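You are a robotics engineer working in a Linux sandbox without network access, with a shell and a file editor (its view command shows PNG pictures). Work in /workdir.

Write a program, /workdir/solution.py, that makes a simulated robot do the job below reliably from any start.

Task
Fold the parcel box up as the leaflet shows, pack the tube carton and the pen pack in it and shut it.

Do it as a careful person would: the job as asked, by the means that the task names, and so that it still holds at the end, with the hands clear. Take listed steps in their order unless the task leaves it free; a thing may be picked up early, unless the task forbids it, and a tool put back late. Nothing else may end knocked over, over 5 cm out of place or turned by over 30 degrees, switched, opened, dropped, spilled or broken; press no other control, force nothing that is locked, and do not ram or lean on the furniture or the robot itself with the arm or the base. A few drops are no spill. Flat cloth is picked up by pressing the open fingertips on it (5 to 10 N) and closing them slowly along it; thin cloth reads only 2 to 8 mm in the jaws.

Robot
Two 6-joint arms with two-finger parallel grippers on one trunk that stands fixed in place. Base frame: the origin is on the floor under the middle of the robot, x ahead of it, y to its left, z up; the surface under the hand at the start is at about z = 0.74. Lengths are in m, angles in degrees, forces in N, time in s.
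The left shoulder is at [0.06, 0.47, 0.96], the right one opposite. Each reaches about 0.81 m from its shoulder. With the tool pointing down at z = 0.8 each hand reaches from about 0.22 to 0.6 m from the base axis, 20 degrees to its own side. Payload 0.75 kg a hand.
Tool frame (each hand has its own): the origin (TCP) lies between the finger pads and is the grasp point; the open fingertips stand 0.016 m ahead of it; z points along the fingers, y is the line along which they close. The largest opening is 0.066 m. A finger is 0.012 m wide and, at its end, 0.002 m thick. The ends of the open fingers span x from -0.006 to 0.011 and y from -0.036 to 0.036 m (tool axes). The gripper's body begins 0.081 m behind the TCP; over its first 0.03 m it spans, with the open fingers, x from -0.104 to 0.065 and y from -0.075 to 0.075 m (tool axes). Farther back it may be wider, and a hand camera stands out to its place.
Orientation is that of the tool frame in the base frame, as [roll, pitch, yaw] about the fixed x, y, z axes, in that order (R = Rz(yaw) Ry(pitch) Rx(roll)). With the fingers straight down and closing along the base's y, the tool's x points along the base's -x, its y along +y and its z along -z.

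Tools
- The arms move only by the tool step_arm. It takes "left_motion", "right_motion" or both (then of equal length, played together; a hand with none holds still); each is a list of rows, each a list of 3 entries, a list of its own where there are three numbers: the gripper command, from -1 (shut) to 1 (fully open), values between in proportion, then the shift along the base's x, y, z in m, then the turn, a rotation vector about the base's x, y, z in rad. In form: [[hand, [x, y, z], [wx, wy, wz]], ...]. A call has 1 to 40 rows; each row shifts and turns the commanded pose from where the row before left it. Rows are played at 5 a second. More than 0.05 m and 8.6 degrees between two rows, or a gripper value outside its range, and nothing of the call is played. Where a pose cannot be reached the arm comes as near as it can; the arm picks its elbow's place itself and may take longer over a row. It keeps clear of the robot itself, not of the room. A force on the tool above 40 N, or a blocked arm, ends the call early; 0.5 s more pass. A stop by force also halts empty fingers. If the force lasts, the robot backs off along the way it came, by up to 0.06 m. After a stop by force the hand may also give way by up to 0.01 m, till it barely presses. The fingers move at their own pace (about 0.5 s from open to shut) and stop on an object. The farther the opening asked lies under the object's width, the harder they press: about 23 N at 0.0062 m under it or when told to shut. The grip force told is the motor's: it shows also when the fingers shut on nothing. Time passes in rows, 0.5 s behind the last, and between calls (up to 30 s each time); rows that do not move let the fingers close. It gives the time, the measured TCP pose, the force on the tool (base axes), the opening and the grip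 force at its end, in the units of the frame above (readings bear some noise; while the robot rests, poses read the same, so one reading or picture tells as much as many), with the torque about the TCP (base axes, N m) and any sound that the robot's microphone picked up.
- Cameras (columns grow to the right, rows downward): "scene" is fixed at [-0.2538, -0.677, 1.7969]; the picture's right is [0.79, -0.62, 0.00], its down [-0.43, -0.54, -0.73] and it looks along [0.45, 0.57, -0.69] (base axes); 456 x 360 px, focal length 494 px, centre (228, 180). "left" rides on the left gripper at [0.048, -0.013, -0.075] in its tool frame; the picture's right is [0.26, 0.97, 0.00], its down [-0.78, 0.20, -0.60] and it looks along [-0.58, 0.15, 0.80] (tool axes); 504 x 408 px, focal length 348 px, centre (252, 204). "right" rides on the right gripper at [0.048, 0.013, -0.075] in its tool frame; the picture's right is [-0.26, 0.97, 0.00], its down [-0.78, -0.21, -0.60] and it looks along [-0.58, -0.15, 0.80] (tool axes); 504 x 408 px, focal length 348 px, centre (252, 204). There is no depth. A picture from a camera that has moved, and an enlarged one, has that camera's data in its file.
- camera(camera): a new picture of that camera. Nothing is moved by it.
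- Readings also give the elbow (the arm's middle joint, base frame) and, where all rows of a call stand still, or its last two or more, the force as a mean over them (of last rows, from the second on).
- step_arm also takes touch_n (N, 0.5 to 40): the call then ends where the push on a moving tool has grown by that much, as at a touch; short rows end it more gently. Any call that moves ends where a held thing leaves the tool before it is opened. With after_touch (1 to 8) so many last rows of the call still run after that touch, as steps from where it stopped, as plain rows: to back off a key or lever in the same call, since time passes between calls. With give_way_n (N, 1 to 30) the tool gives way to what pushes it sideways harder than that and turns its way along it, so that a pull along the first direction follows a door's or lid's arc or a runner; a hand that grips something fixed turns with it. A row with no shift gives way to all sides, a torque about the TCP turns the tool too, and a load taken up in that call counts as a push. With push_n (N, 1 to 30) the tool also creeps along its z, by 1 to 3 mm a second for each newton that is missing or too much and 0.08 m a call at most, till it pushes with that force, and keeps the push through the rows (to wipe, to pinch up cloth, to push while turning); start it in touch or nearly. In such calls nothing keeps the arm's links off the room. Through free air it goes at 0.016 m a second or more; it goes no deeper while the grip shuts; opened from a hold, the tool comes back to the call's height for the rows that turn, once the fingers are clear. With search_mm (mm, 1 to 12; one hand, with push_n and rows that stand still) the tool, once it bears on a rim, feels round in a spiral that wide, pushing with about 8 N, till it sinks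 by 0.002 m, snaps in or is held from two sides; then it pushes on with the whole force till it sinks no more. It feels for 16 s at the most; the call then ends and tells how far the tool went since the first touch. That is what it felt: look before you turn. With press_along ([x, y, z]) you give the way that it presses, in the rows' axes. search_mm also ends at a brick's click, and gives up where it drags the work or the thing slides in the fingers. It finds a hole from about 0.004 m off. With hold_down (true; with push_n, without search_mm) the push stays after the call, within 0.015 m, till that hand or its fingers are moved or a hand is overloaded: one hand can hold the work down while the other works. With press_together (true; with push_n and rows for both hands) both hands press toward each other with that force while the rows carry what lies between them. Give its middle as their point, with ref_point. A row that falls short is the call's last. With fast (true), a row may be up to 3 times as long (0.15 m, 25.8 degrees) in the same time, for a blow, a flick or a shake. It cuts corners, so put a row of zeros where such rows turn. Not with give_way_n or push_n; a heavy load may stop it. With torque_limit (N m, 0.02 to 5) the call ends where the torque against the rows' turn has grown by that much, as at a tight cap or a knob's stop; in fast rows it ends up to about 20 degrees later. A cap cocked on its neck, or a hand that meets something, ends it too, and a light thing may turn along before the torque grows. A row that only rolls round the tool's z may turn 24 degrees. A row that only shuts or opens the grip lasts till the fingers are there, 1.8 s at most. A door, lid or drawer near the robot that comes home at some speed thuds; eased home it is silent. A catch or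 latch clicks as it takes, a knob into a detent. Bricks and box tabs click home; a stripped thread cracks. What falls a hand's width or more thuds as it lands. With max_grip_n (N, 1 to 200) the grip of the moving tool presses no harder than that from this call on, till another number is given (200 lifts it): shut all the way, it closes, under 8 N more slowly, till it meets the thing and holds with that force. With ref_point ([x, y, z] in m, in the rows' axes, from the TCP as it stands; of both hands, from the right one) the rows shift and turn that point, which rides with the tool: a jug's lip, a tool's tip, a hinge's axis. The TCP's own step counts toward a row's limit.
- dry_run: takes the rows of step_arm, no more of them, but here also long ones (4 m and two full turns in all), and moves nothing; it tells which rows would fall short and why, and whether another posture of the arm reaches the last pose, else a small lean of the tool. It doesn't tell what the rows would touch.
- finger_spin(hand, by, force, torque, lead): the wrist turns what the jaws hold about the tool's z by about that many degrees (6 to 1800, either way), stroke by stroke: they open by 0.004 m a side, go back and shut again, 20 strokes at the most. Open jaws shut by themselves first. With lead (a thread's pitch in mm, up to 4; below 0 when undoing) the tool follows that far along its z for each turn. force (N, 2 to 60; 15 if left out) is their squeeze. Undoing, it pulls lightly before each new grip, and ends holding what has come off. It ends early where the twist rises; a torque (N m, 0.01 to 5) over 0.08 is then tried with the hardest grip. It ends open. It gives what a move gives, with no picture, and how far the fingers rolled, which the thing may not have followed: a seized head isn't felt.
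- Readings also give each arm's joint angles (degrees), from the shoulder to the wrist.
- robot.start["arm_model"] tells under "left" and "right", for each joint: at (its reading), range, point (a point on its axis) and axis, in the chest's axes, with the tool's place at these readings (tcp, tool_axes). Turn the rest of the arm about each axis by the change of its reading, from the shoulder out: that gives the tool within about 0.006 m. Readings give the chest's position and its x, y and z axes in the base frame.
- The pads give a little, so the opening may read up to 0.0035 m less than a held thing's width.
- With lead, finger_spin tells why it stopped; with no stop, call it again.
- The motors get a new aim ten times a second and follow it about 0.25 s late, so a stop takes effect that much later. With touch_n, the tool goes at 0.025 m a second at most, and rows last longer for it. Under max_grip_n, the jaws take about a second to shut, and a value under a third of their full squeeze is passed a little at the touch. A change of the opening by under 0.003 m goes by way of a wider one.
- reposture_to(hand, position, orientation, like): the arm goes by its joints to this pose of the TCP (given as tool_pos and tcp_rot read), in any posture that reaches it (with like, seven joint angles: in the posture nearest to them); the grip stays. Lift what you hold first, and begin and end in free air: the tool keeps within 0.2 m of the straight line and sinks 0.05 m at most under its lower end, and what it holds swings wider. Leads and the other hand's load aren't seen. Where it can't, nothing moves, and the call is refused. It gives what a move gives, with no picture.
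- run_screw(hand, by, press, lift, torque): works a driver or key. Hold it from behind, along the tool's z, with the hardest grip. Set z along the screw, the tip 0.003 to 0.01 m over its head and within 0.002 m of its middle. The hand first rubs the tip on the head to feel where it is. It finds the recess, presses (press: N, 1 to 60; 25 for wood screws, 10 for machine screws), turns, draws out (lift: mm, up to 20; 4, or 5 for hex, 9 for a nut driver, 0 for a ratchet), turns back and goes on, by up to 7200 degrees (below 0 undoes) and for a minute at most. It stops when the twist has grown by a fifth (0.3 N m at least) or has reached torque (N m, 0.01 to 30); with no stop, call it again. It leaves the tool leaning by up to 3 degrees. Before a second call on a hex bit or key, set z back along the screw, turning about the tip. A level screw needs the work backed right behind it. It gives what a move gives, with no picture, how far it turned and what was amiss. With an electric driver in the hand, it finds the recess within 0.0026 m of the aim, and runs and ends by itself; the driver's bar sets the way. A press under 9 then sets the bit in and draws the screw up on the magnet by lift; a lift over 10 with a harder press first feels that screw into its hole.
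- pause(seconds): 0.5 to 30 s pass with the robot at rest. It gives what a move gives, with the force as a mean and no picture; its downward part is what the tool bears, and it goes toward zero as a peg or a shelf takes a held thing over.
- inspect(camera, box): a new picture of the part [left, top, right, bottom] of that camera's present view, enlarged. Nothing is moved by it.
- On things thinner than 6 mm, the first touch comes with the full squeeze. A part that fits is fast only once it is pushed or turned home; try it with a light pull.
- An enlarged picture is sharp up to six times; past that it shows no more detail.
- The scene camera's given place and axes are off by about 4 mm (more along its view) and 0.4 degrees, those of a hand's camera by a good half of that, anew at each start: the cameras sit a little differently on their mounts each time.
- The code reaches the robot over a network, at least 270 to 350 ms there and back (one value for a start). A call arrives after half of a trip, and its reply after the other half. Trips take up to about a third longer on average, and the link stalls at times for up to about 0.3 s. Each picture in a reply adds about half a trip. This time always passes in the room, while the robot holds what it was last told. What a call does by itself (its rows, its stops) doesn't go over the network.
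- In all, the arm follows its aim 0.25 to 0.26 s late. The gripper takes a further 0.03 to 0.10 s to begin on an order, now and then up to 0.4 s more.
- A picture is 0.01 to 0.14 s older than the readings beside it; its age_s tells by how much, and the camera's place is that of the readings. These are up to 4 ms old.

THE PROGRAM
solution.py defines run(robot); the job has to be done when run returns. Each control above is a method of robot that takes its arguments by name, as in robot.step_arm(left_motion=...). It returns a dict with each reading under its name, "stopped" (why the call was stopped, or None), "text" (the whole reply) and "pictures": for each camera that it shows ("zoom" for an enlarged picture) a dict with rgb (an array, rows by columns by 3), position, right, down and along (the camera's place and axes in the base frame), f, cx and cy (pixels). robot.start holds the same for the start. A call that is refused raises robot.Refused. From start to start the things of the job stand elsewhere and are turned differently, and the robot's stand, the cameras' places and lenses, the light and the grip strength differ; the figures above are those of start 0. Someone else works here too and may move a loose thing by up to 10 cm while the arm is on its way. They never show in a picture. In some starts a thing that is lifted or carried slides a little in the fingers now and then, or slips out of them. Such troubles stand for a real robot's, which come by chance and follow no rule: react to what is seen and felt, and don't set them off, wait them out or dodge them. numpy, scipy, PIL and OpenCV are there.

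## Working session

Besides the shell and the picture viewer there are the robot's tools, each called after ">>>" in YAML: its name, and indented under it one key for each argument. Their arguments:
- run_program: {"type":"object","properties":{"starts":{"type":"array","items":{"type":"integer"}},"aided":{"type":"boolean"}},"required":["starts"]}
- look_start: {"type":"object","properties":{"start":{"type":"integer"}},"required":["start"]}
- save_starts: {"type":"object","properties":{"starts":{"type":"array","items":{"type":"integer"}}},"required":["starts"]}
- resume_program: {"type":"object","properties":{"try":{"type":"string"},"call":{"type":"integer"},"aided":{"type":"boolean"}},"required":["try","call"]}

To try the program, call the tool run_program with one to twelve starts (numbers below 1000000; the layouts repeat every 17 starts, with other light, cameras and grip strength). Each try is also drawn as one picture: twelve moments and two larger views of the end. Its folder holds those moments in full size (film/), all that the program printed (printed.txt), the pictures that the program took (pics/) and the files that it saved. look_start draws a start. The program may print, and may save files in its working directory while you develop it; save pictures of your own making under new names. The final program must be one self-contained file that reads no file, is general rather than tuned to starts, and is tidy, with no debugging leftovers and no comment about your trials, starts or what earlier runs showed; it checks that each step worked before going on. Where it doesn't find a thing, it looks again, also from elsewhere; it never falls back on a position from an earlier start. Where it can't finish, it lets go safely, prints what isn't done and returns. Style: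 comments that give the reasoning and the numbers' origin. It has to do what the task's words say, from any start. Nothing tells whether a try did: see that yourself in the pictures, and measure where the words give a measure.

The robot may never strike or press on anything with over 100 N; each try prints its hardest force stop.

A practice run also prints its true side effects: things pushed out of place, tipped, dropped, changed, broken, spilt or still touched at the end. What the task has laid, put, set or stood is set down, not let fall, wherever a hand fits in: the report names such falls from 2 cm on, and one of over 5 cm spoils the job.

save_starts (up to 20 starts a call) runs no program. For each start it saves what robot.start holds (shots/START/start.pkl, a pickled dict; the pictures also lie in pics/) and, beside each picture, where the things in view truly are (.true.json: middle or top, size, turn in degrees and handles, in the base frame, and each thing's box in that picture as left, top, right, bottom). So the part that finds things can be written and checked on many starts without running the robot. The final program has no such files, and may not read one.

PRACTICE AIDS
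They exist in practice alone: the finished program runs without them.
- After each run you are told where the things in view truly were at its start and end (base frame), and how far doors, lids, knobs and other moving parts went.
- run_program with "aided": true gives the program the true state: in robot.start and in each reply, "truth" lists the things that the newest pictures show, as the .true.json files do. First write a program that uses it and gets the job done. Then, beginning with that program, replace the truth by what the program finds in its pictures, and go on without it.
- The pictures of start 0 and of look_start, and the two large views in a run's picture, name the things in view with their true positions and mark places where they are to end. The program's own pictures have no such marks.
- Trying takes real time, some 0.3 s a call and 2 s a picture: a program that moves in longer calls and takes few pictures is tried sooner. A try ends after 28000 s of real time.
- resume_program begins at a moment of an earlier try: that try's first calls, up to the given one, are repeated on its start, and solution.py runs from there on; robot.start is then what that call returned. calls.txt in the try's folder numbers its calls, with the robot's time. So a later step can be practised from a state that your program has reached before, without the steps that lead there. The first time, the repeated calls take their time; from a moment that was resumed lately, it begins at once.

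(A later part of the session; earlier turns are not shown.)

```bash
cd /workdir; cat src/fold.py
```

```text
# ---------------------------------------------------------------------------
# Folding
# ---------------------------------------------------------------------------
# A crease yields at about 0.25 N m and springs back to about 0.7 of the angle
# that it was folded to, less 15 degrees: to stand square, a panel has to go to
# 145 degrees or more. Creep under load adds some degrees. Points are given as
# (u, v, z) in the box's frame, in mm, and forces in N.

NO_PUSH = np.zeros(3)
HOLD_N = 18         # the table's friction (0.45) then holds the blank against 8 N
HOOK = 52           # where the crease under the front wall's top rests after 110 degrees
FLAP = 65           # where the lid's flap rests after 132 degrees
PARK = {"left": np.array([0.25, 0.50, 0.98]), "right": np.array([0.25, -0.45, 0.98])}
DOWN = tool_axes(-UP, np.array([-1.0, 0, 0]))
SHUT = [Way(opening=0, rows=1), Way(rows=3)]    # the jaws take three rows to get there


def opened(opening):
    return [Way(opening=opening, rows=1), Way(rows=2)]


class Folder:
    """The moves that fold the blank. One hand holds it down while the other works.

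    Each move notes in the box the angles that it should have left; a look has to confirm them.
    """

    def __init__(self, rig):
        self.rig, self.box = rig, None

    def hand(self, end):
        """The hand at the front wall's end (1) or at the lid's end (-1) of the blank."""
        return self.rig.arms["left" if end * self.box.flip > 0 else "right"]

    def park(self, *arms):
        self.rig.travel({arm: Way(PARK[arm.name], DOWN) for arm in arms or self.rig.arms.values()}, 0.2, within=1)

    def press(self, arm, u, v, force=HOLD_N):
        """From just above, set the shut fingertips on the card and bear down."""
        self.rig.move({arm: [Way(self.box.at(u, v, CARD + 5)), Way(push=-force * UP), Way(rows=2)]}, 0.004)

    def hold(self, holder, u, v, lean=-42, force=13):
        """Set the holding hand down at (u, v), leaning out of the other's way, or move it there."""
        box, rig = self.box, self.rig
        above = Way(box.at(u, v, 18), box.hand(0, lean), 0)
        if holder.push.any():
            rig.move({holder: [Way(push=NO_PUSH), Way(holder.aimed_tip() + 0.012 * UP), above]}, 0.015)
            rig.settle(holder, within=0.002)
        else:
            rig.travel({holder: above}, 0.08, within=0.002)
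        self.press(holder, u, v, force)

    def release(self, arm):
        """Stop bearing down and lift the fingertips clear."""
        self.rig.move({arm: [Way(push=NO_PUSH), Way(arm.aimed_tip() + 0.012 * UP)]}, 0.01)

    def grip(self, arm, what):
        """Shut the jaws on card, which reads 1.6 mm or more in them."""
        self.rig.move({arm: [Way(opening=0, push=NO_PUSH, rows=1), Way(rows=3)]})
        if arm.width < 0.001:
            raise Trouble(f"the {what} is not in the jaws")

    def drag(self, place):
        """Slide the open blank to a new place under the fingertips of both hands, or of the one that reaches it."""
        box, rig = self.box, self.rig
        spots = {arm: v for arm, v in ((self.hand(1), 35), (self.hand(-1), -215)) if arm.reaches(box.at(0, v, 0), DOWN)}
        if not spots:
            raise Trouble("the blank is out of reach")
        rig.travel({arm: Way(box.at(0, v, 16), DOWN, 0) for arm, v in spots.items()}, 0.08, within=0.003)
        rig.move({arm: [Way(box.at(0, v, CARD + 3)), Way(push=-8 * UP), Way(rows=2)] for arm, v in spots.items()}, 0.004)
        self.tell("on", *spots)
        rows = math.ceil(max(np.linalg.norm(Box(*place).at(0, v, 0) - box.at(0, v, 0)) for v in spots.values()) / 0.008)
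        plans = {}
        for arm, v in spots.items():
            path = np.array([Box(*each).at(0, v, CARD + 3) for each in np.linspace(box.place, place, rows + 1)])
            plans[arm] = [Way(point, push=3.5 * step / max(np.linalg.norm(step), 0.001) - 8 * UP, rows=1)
                          for point, step in zip(path[1:], np.diff(path, axis=0))]
            plans[arm] += [Way(rows=2), Way(push=NO_PUSH, rows=3), Way(path[-1] + 0.02 * UP, rows=2)]
        rig.move(plans)
        box.place = place

    # The side walls. Card that lies flat gives no edge to get under, and a side
    # wall's crease is too stiff to be lifted by friction on its edge. An ear's
    # crease is a quarter as long: the ear is lifted first and serves as a handle.

    def grip_ear(self, s):
        """Prise up the front ear on the far (1) or the near (-1) side by its cut end, and grip it once it stands."""
        box, rig = self.box, self.rig
        arm, holder = self.hand(1), self.hand(-1)
        ear, out, spot = SIDE_NAME[s] + " front ear", box.along(0, 1, 0), (46 if s > 0 else -58, -25)

        def at(angle, radius=58):
            return box.arc(ear, angle, radius, 109 * s) + 0.0017 * UP

        rig.travel({arm: Way(at(0, 68) + 0.01 * UP, box.hand(0, 10), 0.045, finger=out),
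                    holder: Way(box.at(*spot, 16), box.hand(0, -42), 0)}, 0.08)
        self.press(holder, *spot)
        if box.angle[ear] < 15:
            # The finger bears on the table, so that it cannot miss the edge, and then
            # on the edge with 14 N, of which friction (0.4) gives enough to lift it.
            rig.move({arm: [Way(at(0, 63), finger=out), Way(push=-6 * UP)]}, 0.003)
            rig.move({arm: [Way(push=-5 * out - 6 * UP), Way(at(0), finger=out),
                            Way(push=-14 * out - 6 * UP, rows=3), Way(push=-14 * out, rows=3)],
                      holder: [Way(rows=3), Way(push=7 * out - HOLD_N * UP, rows=4)]}, 0.003)
            rig.move({arm: [Way(at(angle), finger=out, push=force * box.normal(ear, angle + 90) + 2.5 * box.normal(ear, angle))
                            for angle, force in ((14, 14), (28, 13), (40, 11), (50, 8))]}, 0.002)
            self.tell("prised", arm, holder)
            rig.move({arm: [Way(at(50, 66), finger=out, push=NO_PUSH), Way(box.at(109 * s, 146, 30), finger=out)],
                      holder: Way(push=-HOLD_N * UP, rows=4)}, 0.008)
        # The ear now rests at about 25 degrees: come in under it and stand it up between the jaws.
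        box.angle[ear] = 88
        rig.move({arm: [Way(box.at(109 * s, 146, 7), finger=out, rows=3), Way(box.at(109 * s, 130, 9), finger=out)]
                       + [Way(at(angle) - 0.018 * UP, finger=out, push=-2 * out) for angle in (40, 55)]
                       + [Way(box.on(ear, 109 * s, 119), box.hand(0, 0))]}, 0.005)
        self.grip(arm, ear)
        self.tell("gripped", arm)

    def pull_side(self, s):
        """Tip a side wall up by its gripped ear, so that it keeps a bend. The ear cannot turn in the pads."""
        box, rig = self.box, self.rig
        arm, holder = self.hand(1), self.hand(-1)
        side, ear = SIDE_NAME[s] + " side", SIDE_NAME[s] + " front ear"

        def at(angle, force):
            box.angle[side] = angle
            return Way(box.on(ear, 109 * s, 119), box.hand(-0.8 * angle * s, 0), push=force * box.normal(side, angle + 30))

        rig.move({arm: [at(angle, 4) for angle in (15, 30, 45, 60)],
                  holder: Way(push=box.along(2 * s, 0, -HOLD_N), rows=4)}, 0.004)
        self.tell("pulled", arm, holder)
        rig.move({arm: [at(30, 0), *opened(0.045), Way(box.at(80 * s, 85, 75))],
                  holder: Way(push=-HOLD_N * UP, rows=4)}, 0.008)
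        box.angle[side], box.angle[ear] = 25, 48

    def fold_side(self, s):
        box, rig = self.box, self.rig
        arm, holder = self.hand(1), self.hand(-1)
        side, out = SIDE_NAME[s] + " side", box.along(s, 0, 0)
        if box.angle[side] < 15:
            self.grip_ear(s)
            self.pull_side(s)
        self.hold(holder, -30 * s, 0, force=HOLD_N)
        rig.travel({arm: Way(box.at(144 * s, 60, 8), box.hand(8 * s, 0, (0, -s)), 0.06, finger=out)}, 0.075, within=0.002)
        rig.move({arm: [Way(box.arc(side, angle, 45, 60) - 0.012 * UP, finger=out, push=-force * out)
                        for angle, force in ((25, 2), (45, 5), (60, 7), (75, 7))]}, 0.005)
        self.tell("75", arm)

        # The bent ear would meet the base and block the wall at square. So the hand
        # rolls about the outer finger, and the inner one sweeps the ear straight again.
        def rolled(angle):
            return Way(box.at(s * (93 + 10 * sin(angle)), 66, 31), box.hand(0, 0, (-sin(angle), -s * cos(angle))), 0.045,
                       -8 * out, finger=box.along(s * cos(angle), -sin(angle), 0))

        rig.move({arm: rolled(0)}, 0.003)
        rig.move({arm: [rolled(angle) for angle in (15, 30, 45, 60, 75, 92)] + [Way(rows=2)]}, 0.003)
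        self.tell("straight", arm)
        rig.move({arm: [rolled(angle) for angle in range(60, -1, -15)]}, 0.006)

        # At 147 degrees the ears lie on the front and back walls: the side goes no farther.
        def over(angle, force, lift=0.0, opening=None):
            return Way(box.arc(side, angle, 33, 62) + (0.0017 + lift) * UP, opening=opening, finger=out,
                       push=force * box.normal(side, angle))

        rig.move({arm: [over(angle, 7, opening=0.025) for angle in np.linspace(90, 147, 7)] + [Way(rows=2)]}, 0.004)
        self.tell("over", arm)
        rig.insist({arm: box.normal(side, 147)}, 11, within=0.0015)
        rig.pause(8)
        self.tell(f"insisted {arm.push}", arm, holder)
        rig.move({arm: [over(angle, 0) for angle in np.linspace(147, 70, 7)] + [over(70, 0, 0.04)]}, 0.01)
        self.release(holder)
        box.angle[side], box.angle[SIDE_NAME[s] + " front ear"] = 87, -5

    def fold_ears(self, end, ears):
        """Grip each of `ears` at the front (1) or the back (-1), turn it in to 143 degrees and let it spring back."""
        box, rig = self.box, self.rig
        arm, holder = self.hand(end), self.hand(-end)
        spot, radius = (0, -50 * end), 39 if end > 0 else 34
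        for ear in ears:
            s = 1 if ear.startswith("far") else -1
            start = box.angle[ear] if box.angle[ear] > 15 else -10

            def at(angle, opening=None, force=0.0):
                R = box.hand(0, 6 * end, (-sin(angle), s * end * cos(angle)))
                return Way(box.arc(ear, angle, radius, 113 * s, -CARD / 2), R, opening, force * box.normal(ear, angle))

            plans = {arm: at(start, 0.05)}
            if not holder.push.any():
                plans[holder] = Way(box.at(*spot, 16), box.hand(0, -40 * end), 0)
            rig.travel(plans, 0.07, within=0.002)
            if holder in plans:
                self.press(holder, *spot)
            self.grip(arm, ear)
            rig.move({arm: [at(angle, force=2) for angle in np.linspace(start + 10, 143, 12)] + [Way(rows=2)]}, 0.008)
            rig.pause(3)
            self.tell(ear, arm)
            box.angle[ear] = 83
            rig.move({arm: [at(angle) for angle in np.linspace(130, 85, 4)] + opened(0.03) + [Way(at(85).point + 0.045 * UP)]}, 0.014)
        self.release(holder)

    # The front wall. Its top and the inner wall are first creased into a hook on
    # the table; rolled on an upright wall they would push the ears over.

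    def curl_front(self):
        box, rig = self.box, self.rig
        arm, holder = self.hand(1), self.hand(-1)
        out = box.along(0, 1, 0)

        def at(roll, radius=36, u=0):
            return box.arc("top", roll, radius, u, np.interp(roll, [0, 90, 180], [1, 4, 7]))

        if box.angle["top"] < 25:
            # The blank is lifted by its near wall, so that a finger fits under the inner wall.
            # A leaning finger that touched the table would dig in: it stays 8 mm above it.
            wall = box.arc("near side", box.angle["near side"], 22, 0, -CARD / 2)
            rig.travel({holder: Way(wall, box.hand(0, -15, (0, -1)), 0.05),
                        arm: Way(box.at(-35, 195, 10), box.hand(0, 54), WIDEST, finger=out)}, 0.08)
            self.grip(holder, "near side")
            rig.move({holder: Way(wall + 0.036 * UP)}, 0.008)
            rig.move({arm: [Way(box.at(-35, 195, 8), finger=out), Way(box.at(-35, 157, 8), finger=out)]}, 0.008)
            rig.move({holder: [Way(wall + 0.006 * UP), *opened(0.04), Way(rows=1), Way(wall + 0.04 * UP)]}, 0.008)
            self.tell("down", holder, arm)
            self.hold(holder, 0, 113)
            rig.move({arm: [Way(at(roll, 36, -35), finger=out, push=8 * box.normal("top", roll)) for roll in range(15, 76, 15)]}, 0.004)
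            self.tell("roll 75", arm, holder)
            rig.move({arm: [Way(at(30, 36, -35), finger=out, push=NO_PUSH), Way(at(20, 85, -35), finger=out),
                            Way(at(15, 70), box.hand(0, 42), 0)]}, 0.012)
            rig.settle(arm, within=0.002)
        else:
            rig.travel({arm: Way(at(15, 70), box.hand(0, 42), 0)}, 0.08, within=0.002)
            self.hold(holder, 0, 113)
        rig.move({arm: [Way(at(15))] + [Way(at(roll), push=8 * box.normal("top", roll)) for roll in np.linspace(40, 110, 6)]
                       + [Way(rows=3)]}, 0.005)
        self.tell("roll 110", arm, holder)
        rig.move({arm: [Way(at(roll), push=NO_PUSH) for roll in (80, 45)] + [Way(box.at(0, 185, 28))]}, 0.01)
        self.release(holder)
        box.angle["top"] = HOOK

    def lift_hook(self):
        """Grip the hook and raise it, so that the front wall keeps a bend and a finger fits under it."""
        box, rig = self.box, self.rig
        arm = self.hand(1)

        def at(front, radius, opening=None):
            box.angle["front"] = front
            lean = max(90 - HOOK - front, 0)
            return Way(box.arc("top", 90 - lean - front, radius, 0, -CARD / 2), box.hand(0, lean), opening)

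        rig.travel({arm: at(0, 65, 0.032)}, 0.09)
        rig.move({arm: at(0, 24)}, 0.006)
        self.grip(arm, "inner wall")
        rig.move({arm: [at(front, 24) for front in (10, 20, 30, 40, 48, 56)]}, 0.006)
        self.tell("hook up", arm)
        rig.move({arm: [at(40, 24), at(24, 24), *opened(0.032), Way(rows=1), at(24, 70)]}, 0.01)
        box.angle["front"] = 18

    def lock_front(self):
        """Roll the front wall over the ears between two fingers, and push its tabs into their slots."""
        box, rig = self.box, self.rig
        arm, holder = self.hand(1), self.hand(-1)
        out = box.along(0, 1, 0)

        def hooked(front, roll, radius=28):
            """Where the inner fingertip meets the inner wall, and the way that it pushes. Roll is top plus inner."""
            box.angle["front"], box.angle["top"] = front, min(roll - 5, 95)
            inner = roll - box.angle["top"]
            return box.arc("inner", inner, radius, 0), box.normal("inner", inner)

        def claw(front, roll, lean, radius, squeeze=0.0):
            """The inner finger on the inner wall, the outer one behind the front wall."""
            (point, down), across = hooked(front, roll, radius), box.along(0, cos(lean), -sin(lean))
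            normal = box.normal("front", front)
            width = ((box.arc("front", front, 0, 0) - point) @ normal) / (across @ normal)
< truncated lines 273-282 >
...03)
        # A wall that has been rolled before stands higher: the same path then meets it later.
        box.angle["front"] = 18
        rig.move({arm: [Way(box.at(0, 175, 60), box.hand(0, 55), 0.05, finger=-out),
                        Way(box.arc("top", HOOK, 36, 0, 14), finger=-out)]}, 0.01)
        rig.settle(arm)
        rig.move({arm: [Way(point, finger=-out, push=force * down)
                        for front, roll, force in ((20, 58, 0), (32, 78, 4), (45, 100, 7))
                        for point, down in [hooked(front, roll)]]}, 0.004)
        self.tell("hooked", arm, holder)
        # The hook is eased while the wall rises, to clear the ears' tips, and the
        # wall waits at 80 degrees till the hook lies over them.
        for way in ((47, 100, 56, 28), (58, 86, 56, 28), (69, 75, 56, 27), (80, 69, 51, 27),
                    (80, 85, 37, 28), (81, 100, 22, 30), (87, 98, 17, 30), (88, 112, 8, 31)):
            rig.move({arm: claw(*way)}, 0.003)
        self.tell("88/112", arm)
        rig.move({holder: [Way(push=NO_PUSH), Way(box.at(0, -10, 14)), Way(box.at(0, -80, 70))]}, 0.015)
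        # From 160 degrees on the tabs scrape over the base. The jaws force them over it from
        # as low as they can, where they have the longest lever.
        for way in ((89, 125, 4, 33, 0.001), (90, 140, 2, 36, 0.002), (90, 152, 2, 37, 0.003), (90, 160, 2, 37, 0.004)):
            rig.move({arm: claw(*way)}, 0.003)
        rig.move({arm: [claw(90, 180, 2, 34, 0.004), Way(opening=0, push=NO_PUSH, rows=1), Way(rows=5)]}, 0.003)
        self.tell("pinched", arm)
        if arm.width > 0.012:
            # Rocking the hand lets the inner finger's friction lift the wall off the base.
            rig.move({arm: [Way(R=box.hand(0, lean), rows=5) for lean in (12, -3, 12, 2)]})
            self.tell("rocked", arm)
        if arm.width > 0.012:
            raise Trouble("the inner wall is stuck")
        box.angle.update(front=90, top=85, inner=95)
        # The tabs stay above their slots till the pinching fingers draw the inner wall down, with
        # about 25 N. A slight lean toward that wall puts more of the force on it.
        start, clicks, force = arm.aimed_tip(), rig.clicks, 4
        while rig.clicks == clicks and np.linalg.norm(arm.force) < 31 and force < 24:
            force += 3 if arm.force[2] < 24 else 1.2
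            rig.move({arm: [Way(start - 0.0007 * force * UP, box.hand(0, max(4 - force / 2, -3)), push=-force * UP), Way(rows=2)]}, 0.002)
            self.tell("drawn", arm)
        rig.move({arm: [Way(start, box.hand(0, 0), push=NO_PUSH, rows=2), Way(rows=2), *opened(0.03), Way(box.at(0, 78, 70))]}, 0.01)
        self.tell("let go", arm)

    def seat_tabs(self, force):
        """Press on the wall's top over each tab, which drives it fully home."""
        box, rig = self.box, self.rig
        arm = self.hand(1)
        for u in -50, 50:
            rig.travel({arm: Way(box.at(u, 77, 58), box.hand(0, 0), 0)}, 0.058)
            rig.move({arm: [Way(box.at(u, 77, 51)), Way(push=-force * UP), Way(rows=3)]}, 0.004)
            self.tell("seated", arm)
            self.release(arm)
        box.angle.update(top=90, inner=90)

    def grip_front(self):
        """Take the locked front wall in the jaws, as a handle for the whole box."""
        box, arm = self.box, self.hand(1)
        self.rig.travel({arm: Way(box.at(0, 78, 24), box.hand(0, 0), 0.04)}, 0.09, within=0.002)
        self.grip(arm, "front wall")

    def slide(self, place):
        """Slide the box to a new place by its front wall."""
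        box = self.box
        self.grip_front()
        box.place = place
        self.rig.move({self.hand(1): [Way(box.at(0, 78, 24), box.hand(0, 0)), Way(rows=2),
                                      *opened(0.04), Way(box.at(0, 78, 75))]}, 0.012)

    # The back wall and the lid. Raised all the way the back wall springs back to 38
    # degrees, where nothing would back the lid while its wings are folded. So it first
    # gets a slight bend, by which the lid hovers and a finger fits under wings and flap.

    def bend_back(self):
        box, rig = self.box, self.rig
        arm, holder = self.hand(-1), self.hand(1)
        out = box.along(0, -1, 0)
        rig.travel({arm: Way(box.at(0, -335, 9), box.hand(0, -54), WIDEST, finger=out)}, 0.08, within=0.002)
        self.grip_front()
        # Tilted by 6 degrees, the box lifts the flap's end off the table.
        rig.move({holder: [Way(box.at(0, 81, 25), box.hand(0, 6), rows=4), Way(rows=2)]})
        rig.move({arm: Way(box.at(0, -294, 9), finger=out)}, 0.008)
        rig.move({holder: [Way(box.at(0, 78, 24), box.hand(0, 0), rows=3), *opened(0.04)]})
        self.hold(holder, 0, -40, 10)
        rig.move({arm: [Way(box.arc("back", angle, 205, 0), finger=out, push=2 * box.normal("back", angle))
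                        for angle in range(8, 41, 8)] + [Way(rows=3)]}, 0.01)
        self.tell("bent", holder, arm)
        rig.move({arm: [Way(box.arc("back", 20, 205, 0), finger=out, push=NO_PUSH),
                        Way(box.at(0, -290, 20), finger=out), Way(box.at(0, -335, 20), finger=out)]}, 0.015)
        self.release(holder)
        box.angle["back"] = 8

    def pin_lid(self, u, v_outside, v_under, spot):
        """Lay a finger under the hovering lid's rim and press the lid flat. Gives the box as it then lies."""
        box, rig = self.box, self.rig
        arm, holder, out = self.hand(-1), self.hand(1), box.along(0, -1, 0)
        rig.travel({arm: Way(box.at(u, v_outside, 9), box.hand(0, -54), WIDEST, finger=out),
                    holder: Way(box.on("lid", *spot, 15), box.hand(0, 25), 0)}, 0.1, within=0.002)
        rig.move({arm: Way(box.at(u, v_under, 9), finger=out)}, 0.01)
        self.press(holder, *spot, 20)
        self.tell("flat", holder, arm)
        flat = box.copy()
        flat.angle.update(back=0, lid=0)
        return flat

    def unpin_lid(self, spot):
        self.rig.move({self.hand(1): [Way(push=NO_PUSH), Way(self.box.on("lid", *spot, 18))]}, 0.01)

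    def fold_wing(self, s):
        """Fold a wing to about 165 degrees: it then rests just past square and enters the box unguided."""
        rig, arm, holder = self.rig, self.hand(-1), self.hand(1)
        wing, spot = SIDE_NAME[s] + " wing", (35 * s, -202)
        box = self.pin_lid(123 * s, -290, -246, spot)
        rear, inward = box.along(0, -1, 0), box.along(-s, 0, 0)
        anchor = holder.tip() - box.at(0, 0, 0)

        def at(angle, force, gap=2):
            # The finger's flank, 8 mm beside its middle, bears on the wing's rear corner.
            point = box.arc(wing, angle, np.interp(angle, [45, 100], [30, 24]), -243, gap + 8 * sin(angle))
            # As the hand rises, its upper finger closes in, away from the holder.
            opening = min(arm.opening, np.interp(angle, [45, 105], [WIDEST, 0.042]))
            return Way(point, opening=opening, push=force * box.normal(wing, angle), finger=rear)

        def fold(angles, force):
            # The arms are soft sideways: the holder pushes back, and tells how far the box has slid all the same.
            rig.move({arm: [at(angle, force) for angle in angles] + [Way(rows=2)],
                      holder: Way(push=box.along(6 * s, -3, -20), rows=4)}, 0.004)
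            self.tell(f"{angles[-1]}", holder, arm)
            box.place[:2] = (holder.tip() - anchor)[:2]
            rig.move({arm: [at(angles[-1], force), Way(rows=2)]}, 0.004)
            rig.insist({arm: inward}, 14, within=0.003)
            self.tell(f"  insisted {box.local(arm.aimed_tip())} {arm.push}", holder, arm)

        # The lower of the open fingers lifts the wing; the shut fingers, which clear the holder, fold it over.
        fold((45, 65, 85, 105), 9)
        rig.move({arm: [at(70, 0, 6), Way(box.at(131 * s, -243, 20), box.hand(0, -45), finger=rear),
                        Way(opening=0, finger=rear, rows=4), Way(box.at(131 * s, -243, 9), finger=rear), Way(rows=1)]}, 0.008)
        self.tell("shut", holder, arm)
        fold((55, 70, 90, 115), 8)
        fold((135, 156), 7)
        if s < 0:
            rig.pause(4)    # the arm yields more toward this side and falls short, for which creep makes up
        rig.move({arm: [at(angle, 0, 4) for angle in (135, 110, 85)]
                       + [Way(box.at(110 * s, -270, 50)), Way(box.at(110 * s, -315, 70))],
                  holder: Way(push=-20 * UP, rows=4)}, 0.01)
        self.box.place = box.place
        self.unpin_lid(spot)
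        self.box.angle[wing] = 98

    def fold_flap(self):
        """Fold the flap so that it rests short of square: its spring against the front wall is what keeps the lid shut."""
        rig, arm = self.rig, self.hand(-1)
        box = self.pin_lid(0, -335, -302, (0, -205))
        out = box.along(0, -1, 0)

        def at(angle, radius, gap, force, R=None):
            return Way(box.arc("flap", angle, radius, 0, gap), R, push=force * box.normal("flap", angle), finger=out)

        rig.move({arm: [at(angle, 23, 0, 7) for angle in (45, 65, 85)] + [Way(rows=2)]}, 0.003)
        self.tell("85", arm)
        rig.move({arm: [at(60, 25, 6, 0), at(30, 45, 6, 0), at(30, 50, 6, 0, box.hand(0, -45)),
                        Way(opening=0, finger=out, rows=4), Way(rows=2)]}, 0.008)
        rig.move({arm: [at(40, 25, 3, 0)] + [at(angle, 23, 2, 7) for angle in (60, 80, 100, 132)]}, 0.004)
        self.tell("over", arm)
        rig.move({arm: [at(angle, 26, 4, 0) for angle in (110, 85, 60)] + [Way(box.at(0, -305, 50)), Way(box.at(0, -315, 70))]}, 0.01)
        self.unpin_lid((0, -205))
        self.box.angle["flap"] = FLAP

    def steady(self):
        """Grip the near wall at its front end and bear down, with the hand leaning out of the lid's way."""
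        box, rig, holder = self.box, self.rig, self.hand(1)
        rig.travel({holder: Way(box.at(-91.3, 27, 35), box.hand(0, 49, (0, 1)), 0.04)}, 0.09, within=0.002)
        self.grip(holder, "near side")
        rig.move({holder: [Way(push=-10 * UP), Way(rows=2)]})

    def unsteady(self):
        self.rig.move({self.hand(1): [Way(push=NO_PUSH), *opened(0.025), Way(self.box.at(-91.3, 120, 100))]}, 0.015)

    def raise_back(self):
        """Lift the lid till the back wall stands square, and let it down to where the wall springs back."""
        box, rig = self.box, self.rig
        arm, out = self.hand(-1), box.along(0, -1, 0)
        self.steady()
        rig.travel({arm: Way(box.at(0, -335, 35), box.hand(0, -54), WIDEST, finger=out)}, 0.1, within=0.002)
        rig.move({arm: [Way(box.at(0, -292, 10), finger=out), Way(box.at(0, -260, 10), finger=out)]}, 0.01)

        def at(back, lid, gap=0):
            box.angle.update(back=back, lid=lid)
            return Way(box.arc("lid", lid, 128, 0, gap), finger=out)

        rig.move({arm: [at(*way) for way in ((15, 8), (30, 20), (45, 25), (60, 25), (75, 25), (90, 25))] + [Way(rows=3)]}, 0.012)
        self.tell("back up", arm)
        rig.move({arm: [at(75, 15), at(55, 10), at(38, 8, 15),
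                        Way(at(38, 8, 15).point + 0.06 * out + 0.045 * UP, finger=out)]}, 0.015)
        self.unsteady()

    def swing_lid(self):
        """Push the lid from behind till its flap hangs just over the front wall."""
        box, rig, arm = self.box, self.rig, self.hand(-1)
        back0, lid0 = box.angle["back"], box.angle["lid"]
        self.steady()

        def at(back, lid, lean=45, gap=0):
            box.angle.update(back=max(back, back0), lid=max(lid, lid0))
            return Way(box.arc("lid", box.angle["lid"], 100, 0, gap), box.hand(0, -lean), 0)

        near = at(0, 0, 72, 15)
        rig.travel({arm: Way(near.point - 0.09 * near.R[:, 2], near.R, 0)}, 0.1, within=0.003)
        rig.move({arm: [near, at(48, 16, 72), at(62, 20, 65), at(76, 22, 58), at(90, 26, 50), at(90, 38), at(90, 49)]}, 0.008)
        self.tell("49", arm, self.hand(1))
        # From here on the push on the lid holds the box down, and the steadying hand is in the flap's way.
        self.unsteady()
        rig.move({arm: [at(90, 55), at(90, 64)]}, 0.005)

    def shut(self):
        """Bring the lid over, tuck its flap in behind the front wall and press it home."""
        box, rig = self.box, self.rig
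        arm, tucker = self.hand(-1), self.hand(1)
        out, above = box.along(0, 1, 0), box.at(0, -20, 110)
        if box.covered:
            # The flap's edge has caught on the front wall.
            taken = np.clip(box.angle["back"] + box.angle["lid"] - 88, 71, 78)
            rig.travel({arm: Way(above, box.hand(0, -45), 0)}, 0.15, within=0.003)
        else:
            taken = 71
            self.swing_lid()

        def claw(lid, flap, gap=0.0, force=None):
            """The inner finger on the lid, the outer one on the flap."""
            box.angle.update(back=88, lid=lid)
            return Way(box.arc("flap", flap, 25, 0, gap), box.hand(0, 25), 0.038,
                       None if force is None else force * box.normal("flap", 100), finger=out)

        rig.travel({tucker: claw(54, FLAP, 4)}, 0.15, within=0.003)
        rig.move({tucker: [claw(taken, FLAP, 2), Way(rows=2)]}, 0.006)
        rig.settle(tucker)
        self.tell("taken", arm, tucker)
        # The other hand is now free to back the box, which the push on the flap would slide away.
        rig.move({arm: [Way(above), Way(box.at(0, -105, 75)), Way(box.at(0, -98, 38))]}, 0.015)
        rig.settle(arm)
        rig.move({arm: [Way(box.at(0, -83, 38)), Way(rows=2)]}, 0.004)
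        rig.move({tucker: [claw(taken - 1, 85, 0, 2), claw(taken, 105, 0, 3), Way(rows=2)], arm: Way(push=3 * out, rows=5)}, 0.003)
        rig.insist({arm: out, tucker: -out}, 8, within=0.0015)
        self.tell("flap in", arm, tucker)
        # At 80 degrees the flap's edge is only a few mm down behind the wall. So the hand first
        # rolls about its outer finger, just above the wall, and the inner one lowers the lid to 6
        # degrees from shut. Then the outer finger lets the flap go and passes outside the wall.
        rig.move({tucker: [claw(80, 105), Way(box.at(0, 75, 55), box.hand(0, 6), 0.046, finger=out, rows=8), Way(rows=2)]}, 0.003)
        self.tell("rolled", arm, tucker)
        rig.move({tucker: [Way(tucker.aimed_tip(-out), None, 0.062, NO_PUSH, finger=-out, rows=5), Way(rows=2)]})
        self.tell("eased", arm, tucker)
        for z in 56, 52, 48:
            rig.move({tucker: [Way(box.at(0, 31, z), push=-4 * UP, finger=-out), Way(rows=2)]}, 0.003)
            if tucker.force[2] > 20:
                break
        rig.pause(8)
        self.tell("home", arm, tucker)
        rig.move({tucker: [Way(push=NO_PUSH), Way(box.at(0, 31, 90), finger=-out)]}, 0.008)
        self.tell("top off", arm, tucker)
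        rig.move({arm: [Way(push=NO_PUSH), Way(box.at(0, -120, 50))]}, 0.008)
        self.tell("back off", arm, tucker)
        box.angle.update(back=88, lid=92, flap=87)
```

```bash
cd /workdir; cat src/job.py; cat src/dev.py src/x1.py
```

```text
# ---------------------------------------------------------------------------
# The job
# ---------------------------------------------------------------------------

GRASP = 0.005       # height of the fingertips above a pack's underside
ASIDE = 0.365       # the blank and the low leaning hands need the table up to this |y|
# From where the box is looked at: the hands' lean and the side of their cameras,
# then the (u, v) at which the front hand and the lid's hand look.
STATIONS = (((0, 15), (0, 1), (0, 80), (0, -160)), ((0, 25), (-1, 0), (-10, 60), (-10, -170)))


class Job(Folder):
    """The steps of the job, each checked by a look and tried again if need be."""

    def __init__(self, rig):
        super().__init__(rig)
        self.eyes, self.packs, self.views = Eyes(rig), packs(), []

    def let_go(self):
        """Stop pushing, loosen the jaws and draw both hands back the way their fingers point."""
        for arm in sorted(self.rig.arms.values(), key=lambda arm: np.linalg.norm(arm.push)):
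            opening = min(arm.width + 0.012, WIDEST) if arm.width > 0.001 else 0
            with contextlib.suppress(Trouble):
                self.rig.move({arm: [Way(arm.tip(), arm.R, push=NO_PUSH), *opened(opening)]}, 0.01)
                self.rig.move({arm: Way(arm.reachable(arm.tip() - 0.06 * arm.R[:, 2], arm.aim_R))}, 0.01)

    @contextlib.contextmanager
    def attempt(self):
        """A move that goes wrong ends with the hands clear; the look after it tells what is left to do."""
        try:
            yield
        except Trouble as trouble:
            self.tell(f"TROUBLE {trouble}", *self.rig.arms.values())
            self.let_go()

    def viewpoints(self):
        """New pictures of the box, from one pair of places after another."""
        for lean, camera, *aims in STATIONS:
            with self.attempt():
                self.rig.travel({arm: self.eyes.vantage(arm, self.box.at(*aim, 20), lean, camera, 0.35)
                                 for arm, aim in zip((self.hand(1), self.hand(-1)), aims)}, 0.2, within=1)
            yield self.eyes.views()
        yield self.eyes.survey(0.35, 0.16)

    def look(self, least=None, chains=None):
        """Find the box anew, and tell whether its panels have the `least` angles.

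        One pair of pictures will do if it leaves no doubt that they have.
        """
        least, views = least or {}, []
        for count, more in enumerate(self.viewpoints()):
            views = views[-2:] + more
            fit = self.eyes.locate(views, self.box, chains or [(name,) for name in least])
            done = all(fit.box.angle[name] - (0 if count else 2 * fit.doubts[name]) >= angle for name, angle in least.items())
            self.seen(fit, least)  # dev
            if fit.share >= SURE and (done or count):
                break
        if fit.share < 0.6:
            raise Trouble("the box is not in sight")
        self.box, self.views = fit.box, views
        return done

    def bring(self, x, y, slack=1.0):
        """Move the box till it lies square to the robot at (x, y), with y mirrored as the work is."""
        goal = np.array([x, y * self.box.flip, math.pi / 2 * self.box.flip])
        for _ in range(3):
            if self.box.covered or (np.abs(self.box.place - goal) < slack * np.array([0.008, 0.01, 0.08])).all():
                return
            with self.attempt():
                (self.slide if self.box.angle["front"] > 80 else self.drag)(goal)
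            self.look()

    def fold(self, place, move, least, chains=None):
        """Make a move with the box at `place`, till a look shows the `least` angles."""
        for slack in 1, 0.6, 0.6:
            self.bring(*place, slack)
            with self.attempt():
                move()
            if self.look(least, chains):
                return
        raise Trouble(", ".join(f"the {name} is at {self.box.angle[name]:.0f} degrees" for name in least))

    # The packs.

    def seek(self, pack):
        """Look all over the table for a pack that is not where it was."""
        for x, y in (0.3, 0.4), (0.3, 0.16), (0.42, 0.45), (0.42, 0.25):
            if pack.find(self.eyes.survey(x, y), (0.42, 0), (0.24, 0.62)):
                self.park()
                return
        raise Trouble(f"the {pack.name} is not in sight")

    def over(self, arm, pack, height, back=0.0):
        """The jaws across a pack, with the camera on the shoulder's side, where the wrist can turn it."""
        along = np.array([math.cos(pack.yaw), math.sin(pack.yaw), 0])
        along *= np.sign(along[:2] @ (SHOULDER[arm.name][:2] - pack.centre))
        return Way(np.r_[pack.centre, TABLE + height] + back * along, tool_axes(-UP, along), WIDEST)

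    def headroom(self, arm):
        """How high a hand has to carry a pack to the box: the lid's hand passes over the lid."""
        panels = ["front"] if arm is self.hand(1) else PANELS
        return Body.of(self.box, panels).edges[..., 2].max() - TABLE + 0.028

    def in_box(self, pack):
        return self.box.angle["front"] > 80 and (np.abs(self.box.local(np.r_[pack.centre, TABLE])[:2]) < 85).all()

    def glance(self, arm, pack):
        """Look at a pack under the hand. Tells whether it is in sight, and whether it lies as expected."""
        centre, yaw = pack.centre, pack.yaw
        found = pack.find(self.eyes.views(arm), centre, (0.04, 0.04), self.in_box(pack))
        self.spotted(pack, centre)  # dev
        return found, found and np.linalg.norm(pack.centre - centre) < 0.012 and abs(math.sin(pack.yaw - yaw)) < sin(12)

    def spot(self, pack):
        """Look at a pack from close by, till it lies where it is expected. Gives the arm that is over it."""
        for _ in range(4):
            arm = self.hand(1 if self.box.local(np.r_[pack.centre, TABLE])[1] > -15 else -1)
            self.rig.travel({arm: self.over(arm, pack, 0.085, 0.03)}, max(self.headroom(arm), 0.085), within=0.004)
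            found, in_place = self.glance(arm, pack)
            if in_place:
                return arm
            if not found:
                self.seek(pack)
        raise Trouble(f"the {pack.name} does not lie still")

    def lower(self, arm, z):
        """Lower the fingertips to the height z, or till they or their load rest on something. Gives what is left."""
        # A step of 9 mm against something gives about 9 N; friction alone reads up to 3 N.
        while arm.tip()[2] > z + 0.0015 and arm.force[2] < 5.5 and (arm.tip() - arm.aimed_tip())[2] < 0.012:
            self.rig.move({arm: Way(arm.aimed_tip() - min(arm.tip()[2] - z, 0.009) * UP, rows=2)})
        return arm.tip()[2] - z

    def pick(self, pack):
        """Grip a pack across its width. Gives the arm."""
        for _ in range(2):
            arm = self.spot(pack)
            way = self.over(arm, pack, 0.032)
            if self.in_box(pack):
                way.opening = pack.size[1] + 0.009      # there is little room beside it
            self.rig.travel({arm: way}, 0.032)
            if all(self.glance(arm, pack)):     # it may have been moved while the hand came down
                break
        if self.lower(arm, TABLE + GRASP) < 0.008:
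            self.rig.move({arm: [*SHUT, Way(rows=1)]})
            self.tell(f"picked {pack.name}", arm)
            if abs(arm.width - pack.size[1]) < 0.005:
                return arm
        raise Trouble(f"the {pack.name} is not in the jaws")

    def carry(self, arm, pack, point, R, height):
        """Set the held pack down at `point`; if something is in the way, back where it was."""
        rig, home = self.rig, Way(arm.aimed_tip() + 0.015 * UP, arm.aim_R)
        try:
            rig.travel({arm: Way(np.r_[point[:2], TABLE + min(height, 0.062)], R)}, height, within=0.002)
            # A pack that has slipped out leaves the jaws shut. One may come to lie on the other, but not on a wall.
            blocked = arm.width > pack.size[1] - 0.006 and self.lower(arm, point[2] + GRASP) > 0.024
        except Trouble:
            blocked = True
        self.tell(f"carried {pack.name} {blocked}", arm)
        if blocked:
            rig.travel({arm: home}, height, within=0.003)
            self.lower(arm, TABLE + GRASP)
        rig.move({arm: [Way(arm.tip()), *opened(min(pack.size[1] + 0.006, WIDEST)), Way(rows=1), Way(arm.tip() + 0.06 * UP)]}, 0.012)
        pack.centre, pack.yaw = arm.tip()[:2], math.atan2(arm.R[1, 0], arm.R[0, 0])

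    def set_aside(self, pack):
        """Lay a pack out of the way of the folding and clear of the blank, unless it is."""
        for _ in range(5):
            if np.abs(pack.corners()[:, 1]).min() > ASIDE - 0.005:
                return
            side = np.sign(pack.centre[1] - self.box.at(0, -70, 0)[1])
            y = max((side * Body.of(self.box).edges[..., 1]).max() + 0.01, ASIDE + 0.005) + pack.size[1] / 2
            with self.attempt():
                self.carry(self.pick(pack), pack, np.array([0.39, side * y, TABLE]), DOWN, 0.02)
            self.spot(pack)
        raise Trouble(f"the {pack.name} lies in the way")

    def pack(self, pack, place):
        """Lay a pack across the box: at the back if the lid's hand brings it, else at the front."""
        half = 500 * pack.size[1]
        for slack in 1, 0.6, 0.6, 0.6:
            self.bring(*place, slack)
            with self.attempt():
                self.park()
                arm = self.pick(pack)
                v = 46.5 - half if arm is self.hand(1) else half - 61
                self.carry(arm, pack, self.box.at(0, v, CARD), self.box.hand(0, 0), self.headroom(arm))
            self.look()
            if pack.find(self.views, self.box.place[:2], (0.09, 0.09), in_box=True):
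                # The wings and the flap come down along the walls and need 10 mm there.
                u, v, _ = self.box.local(pack.corners()).T
                self.tell(f"in box {pack.score:.2f} {u} {v}")
                if np.abs(u).max() < 79 and -74 < v.min() and v.max() < 64:
                    return
        raise Trouble(f"the {pack.name} does not lie in the box")

    # The steps, in their order.

    def prepare(self):
        self.box, views = self.eyes.start_up()
        for pack in self.packs:
            if not pack.find(views, (0.42, 0), (0.24, 0.62)):
                self.seek(pack)
        self.park()
        for pack in self.packs:
            self.set_aside(pack)
        self.look()

    def place(self, x, y, on_table):
        """A place for the box, moved out if need be so that its middle is `on_table` from the table's edge."""
        return max(x, self.eyes.edge + on_table), y

    def raise_side(self, s):
        # Work on the near side needs room from the robot's platform; work on the far side has to be in reach.
        place = self.place(0.405, 0.06, 0.13) if s < 0 else self.place(0.36, 0.06, 0.07)
        side, front_ear, back_ear = (f"{SIDE_NAME[s]} {part}" for part in ("side", "front ear", "back ear"))
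        self.fold(place, lambda: self.fold_side(s), {side: 77}, [(side, front_ear), (front_ear,), (back_ear,)])

    def turn_ears(self, end):
        ears = [f"{side} {'front' if end > 0 else 'back'} ear" for side in ("near", "far")]
        self.fold(self.place(0.36, 0.028, 0.07), lambda: self.fold_ears(end, [ear for ear in ears if self.box.angle[ear] < 58]),
                  dict.fromkeys(ears, 58))

    def roll_front(self):
        place, clicks = self.place(0.36, 0.028, 0.07), self.rig.clicks
        self.fold(place, self.curl_front, {"top": 38})
        # A wall that is not locked springs back to about 50 degrees.
        self.fold(place, self.lock_front, {"front": 83}, [("front", "top", "inner")])
        # Each tab clicks as it goes home. The last few tenths of a millimetre need more force.
        for force in 14, 22, 28:
            with self.attempt():
                self.seat_tabs(force)
            if self.rig.clicks >= clicks + 2:
                break

    def fold_lid(self):
        # Moved toward the front hand, the box leaves the lid's hand room to lean.
        near, far = self.place(0.405, 0.16, 0.1), self.place(0.36, 0.16, 0.07)
        self.fold(near, self.bend_back, {"back": 4})
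        self.fold(near, lambda: self.fold_wing(-1), {"near wing": 80})
        self.fold(far, lambda: self.fold_wing(1), {"far wing": 84})
        self.fold(far, self.fold_flap, {"flap": 57})
        self.fold(self.middle(), self.raise_back, {"back": 28}, [("back", "lid")])

    def middle(self):
        """Where both hands reach into the box."""
        return self.place(0.39, 0.025, 0.11)

    def pack_both(self):
        for pack in sorted(self.packs, key=lambda pack: pack.centre[1] * self.box.flip):
            self.pack(pack, self.middle())

    def close(self):
        # A lid that is not held by its flap springs back to about 50 degrees.
        self.fold(self.middle(), self.shut, {"back": 80, "lid": 84}, [("back", "lid"), ("flap",)])

    def steps(self):
        return [("finding the things", self.prepare),
                ("raising the near side", lambda: self.raise_side(-1)),
                ("raising the far side", lambda: self.raise_side(1)),
                ("turning in the front ears", lambda: self.turn_ears(1)),
                ("turning in the back ears", lambda: self.turn_ears(-1)),
                ("locking the front wall", self.roll_front),
                ("folding the back wall, the wings and the flap", self.fold_lid),
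                ("packing", self.pack_both),
                ("shutting the lid", self.close)]


def run(robot):
    job = Job(Rig(robot))
    steps = job.steps()
    try:
        while steps:
            steps[0][1]()
            del steps[0]
    except (Trouble, robot.Refused) as trouble:
        print(f"Stopped: {trouble}. Not done: {'; '.join(name for name, _ in steps)}.")
        job.let_go()
    with job.attempt():
        job.park()
import pickle,builtins,traceback
NOTES=[]
def print(*a): NOTES.append(' '.join(map(str,a)))
np.set_printoptions(precision=1,suppress=True,linewidth=200)
HIDE=set(); LOG=[]; KNOWN={}
SH_={'near side':'NS','far side':'FS','near front ear':'NFE','far front ear':'FFE','near back ear':'NBE','far back ear':'FBE','front':'FW','top':'WT','inner':'IW','back':'BW','lid':'LID','near wing':'NW','far wing':'FaW','flap':'FL'}
def truth_box(reply,box=None):
    T={t['name']:t for t in reply.get('truth') or []}
    if 'parcel box' in T:
        t=T['parcel box']; place=[*t['centre'][:2],math.radians(t['yaw']-90)]
        if box is None: box=Box(*place)
        box.place=np.array(place)
    far,near=('left','right') if box.flip>0 else ('right','left')
    M={'front wall':'front','wall top':'top','inner wall':'inner','back wall':'back','lid':'lid','lid flap':'flap'}
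    for a,b in((far,'far'),(near,'near')): M.update({a+' side':b+' side',a+' front ear':b+' front ear',a+' back ear':b+' back ear',a+' lid wing':b+' wing'})
    for k,n in M.items():
        if 'parcel box '+k in T: box.angle[n]=T['parcel box '+k]['now']
    return box
def state(box): return ' '.join(f"{SH_[n]}={a:.0f}" for n,a in box.angle.items() if not abs(a)<=1.5 and SH_[n] not in HIDE)+f" @{box.place[0]:.3f},{box.place[1]:.3f},{math.degrees(box.place[2]):.0f}"
class Spy:
    def __init__(s,robot): s.robot=robot; s.start=robot.start; s.Refused=robot.Refused; s.last=robot.start; s.n=0; s.tag=''; s.rig=None
    def __getattr__(s,k):
        f=getattr(s.robot,k)
        def g(**kw):
            r=f(**kw); s.n+=1
            if 'time' in r and 'left_tool_pos' in r: s.last=r
            e=dict(call=k,n=s.n,tag=s.tag,read={a:b for a,b in s.last.items() if a not in('pictures','truth')},truth=r.get('truth'),text=r['text'][:600])
            if getattr(s,'rig',None): e['cmd']={a.name:(a.sent_p.copy(),a.sent_R.copy(),a.drag.copy(),a.push.copy()) for a in s.rig.arms.values()}
            if k in('camera','inspect'): e.update(cam=kw['camera'],pic=list(r['pictures'].values())[0])
            if 'click' in r['text'] or 'thud' in r['text'] or 'crack' in r['text']:
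                i=max(r['text'].find(w) for w in('click','thud','crack')); print('SOUND',s.n,r['text'][max(0,i-40):i+40].replace('\n',' '))
            if r.get('stopped'): print('STOPPED',s.n,r['stopped'][:90])
            for t in r.get('truth') or []: KNOWN[t['name']]=t
            LOG.append(e); return r
        return g
def save(): pickle.dump(LOG,open('log.pkl','wb')); open('notes.txt','w').write('\n'.join(NOTES)+'\n')
def tell(job,tag,*arms):
    if getattr(job,'quiet',0): return
    b=job.box.copy(); b.angle={n:(np.nan if a>1.5 else 0) for n,a in b.angle.items()}; b=truth_box(job.rig.reply,b)
    print(job.rig.robot.n,tag,state(b),*[f"{a.name[0]} {b.local(a.tip())} F{a.force@b.axes} w{a.width*1e3:.1f}" for a in arms])


class DevJob(Job):
    shift=None
    def tell(s,tag,*a): tell(s,tag,*a)
    def true(s): 
        t=truth_box({'truth':list(KNOWN.values())},s.box.copy()); t.place[2]=(t.place[2]+np.pi)%(2*np.pi)-np.pi; return t
    def seen(s,fit,least):
        rig=s.rig; t=s.true(); b=fit.box
        LOG.append(dict(call='look',tag=s.stage,truth=None,guess=(s.box.place.copy(),dict(s.box.angle)),true=(t.place.copy(),dict(t.angle)),fit=(b.place.copy(),dict(b.angle)),edge=s.eyes.edge,cal={n:(a.offsets,a.mount,a.grey) for n,a in rig.arms.items()}))
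        bad={SH_[n]:round(b.angle[n]) for n in b.angle if n in least or (abs(b.angle[n]-t.angle[n])>7 and n not in('top','inner'))}
        print(f"== {rig.robot.n} t={rig.reply['time']:.0f} {s.stage}:",state(t),'moved',(b.place-s.box.place)*[1e3,1e3,57.3],'err',(b.place-t.place)*[1e3,1e3,57.3],f"sh {fit.share:.2f}",bad)
    def spotted(s,pack,centre):
        t=KNOWN.get(pack.name,{}); print(s.rig.robot.n,'glance',pack.name,f"{pack.score:.2f}",(pack.centre-centre)*1e3,'true',t.get('centre'),t.get('yaw'),'err',(pack.centre-t.get('centre',[0,0])[:2])*1e3)
    def viewpoints(s):
        s.rig.robot.tag=s.stage
        yield from super().viewpoints()
    def look(s,*a,**k):
        try: return super().look(*a,**k)
        finally: s.rig.robot.tag=''
def run(robot):
    spy=Spy(robot); rig=Rig(spy); spy.rig=rig; J=DevJob(rig); end='ALL DONE'
    try:
        for name,step in J.steps():
            J.stage=name; step()
            if name=='finding the things': print('edge',J.eyes.edge)
    except Exception as e: print(traceback.format_exc()); end=f'FAILED in {name}: {e}'
    try:
        J.let_go() if end!='ALL DONE' else 0
        J.park(); rig.pause(10); rig.picture('scene'); print('END',state(J.true()) if J.box else '')
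    except Exception: print(traceback.format_exc())
    save(); builtins.print(end,'|',NOTES[-1][-200:])
```

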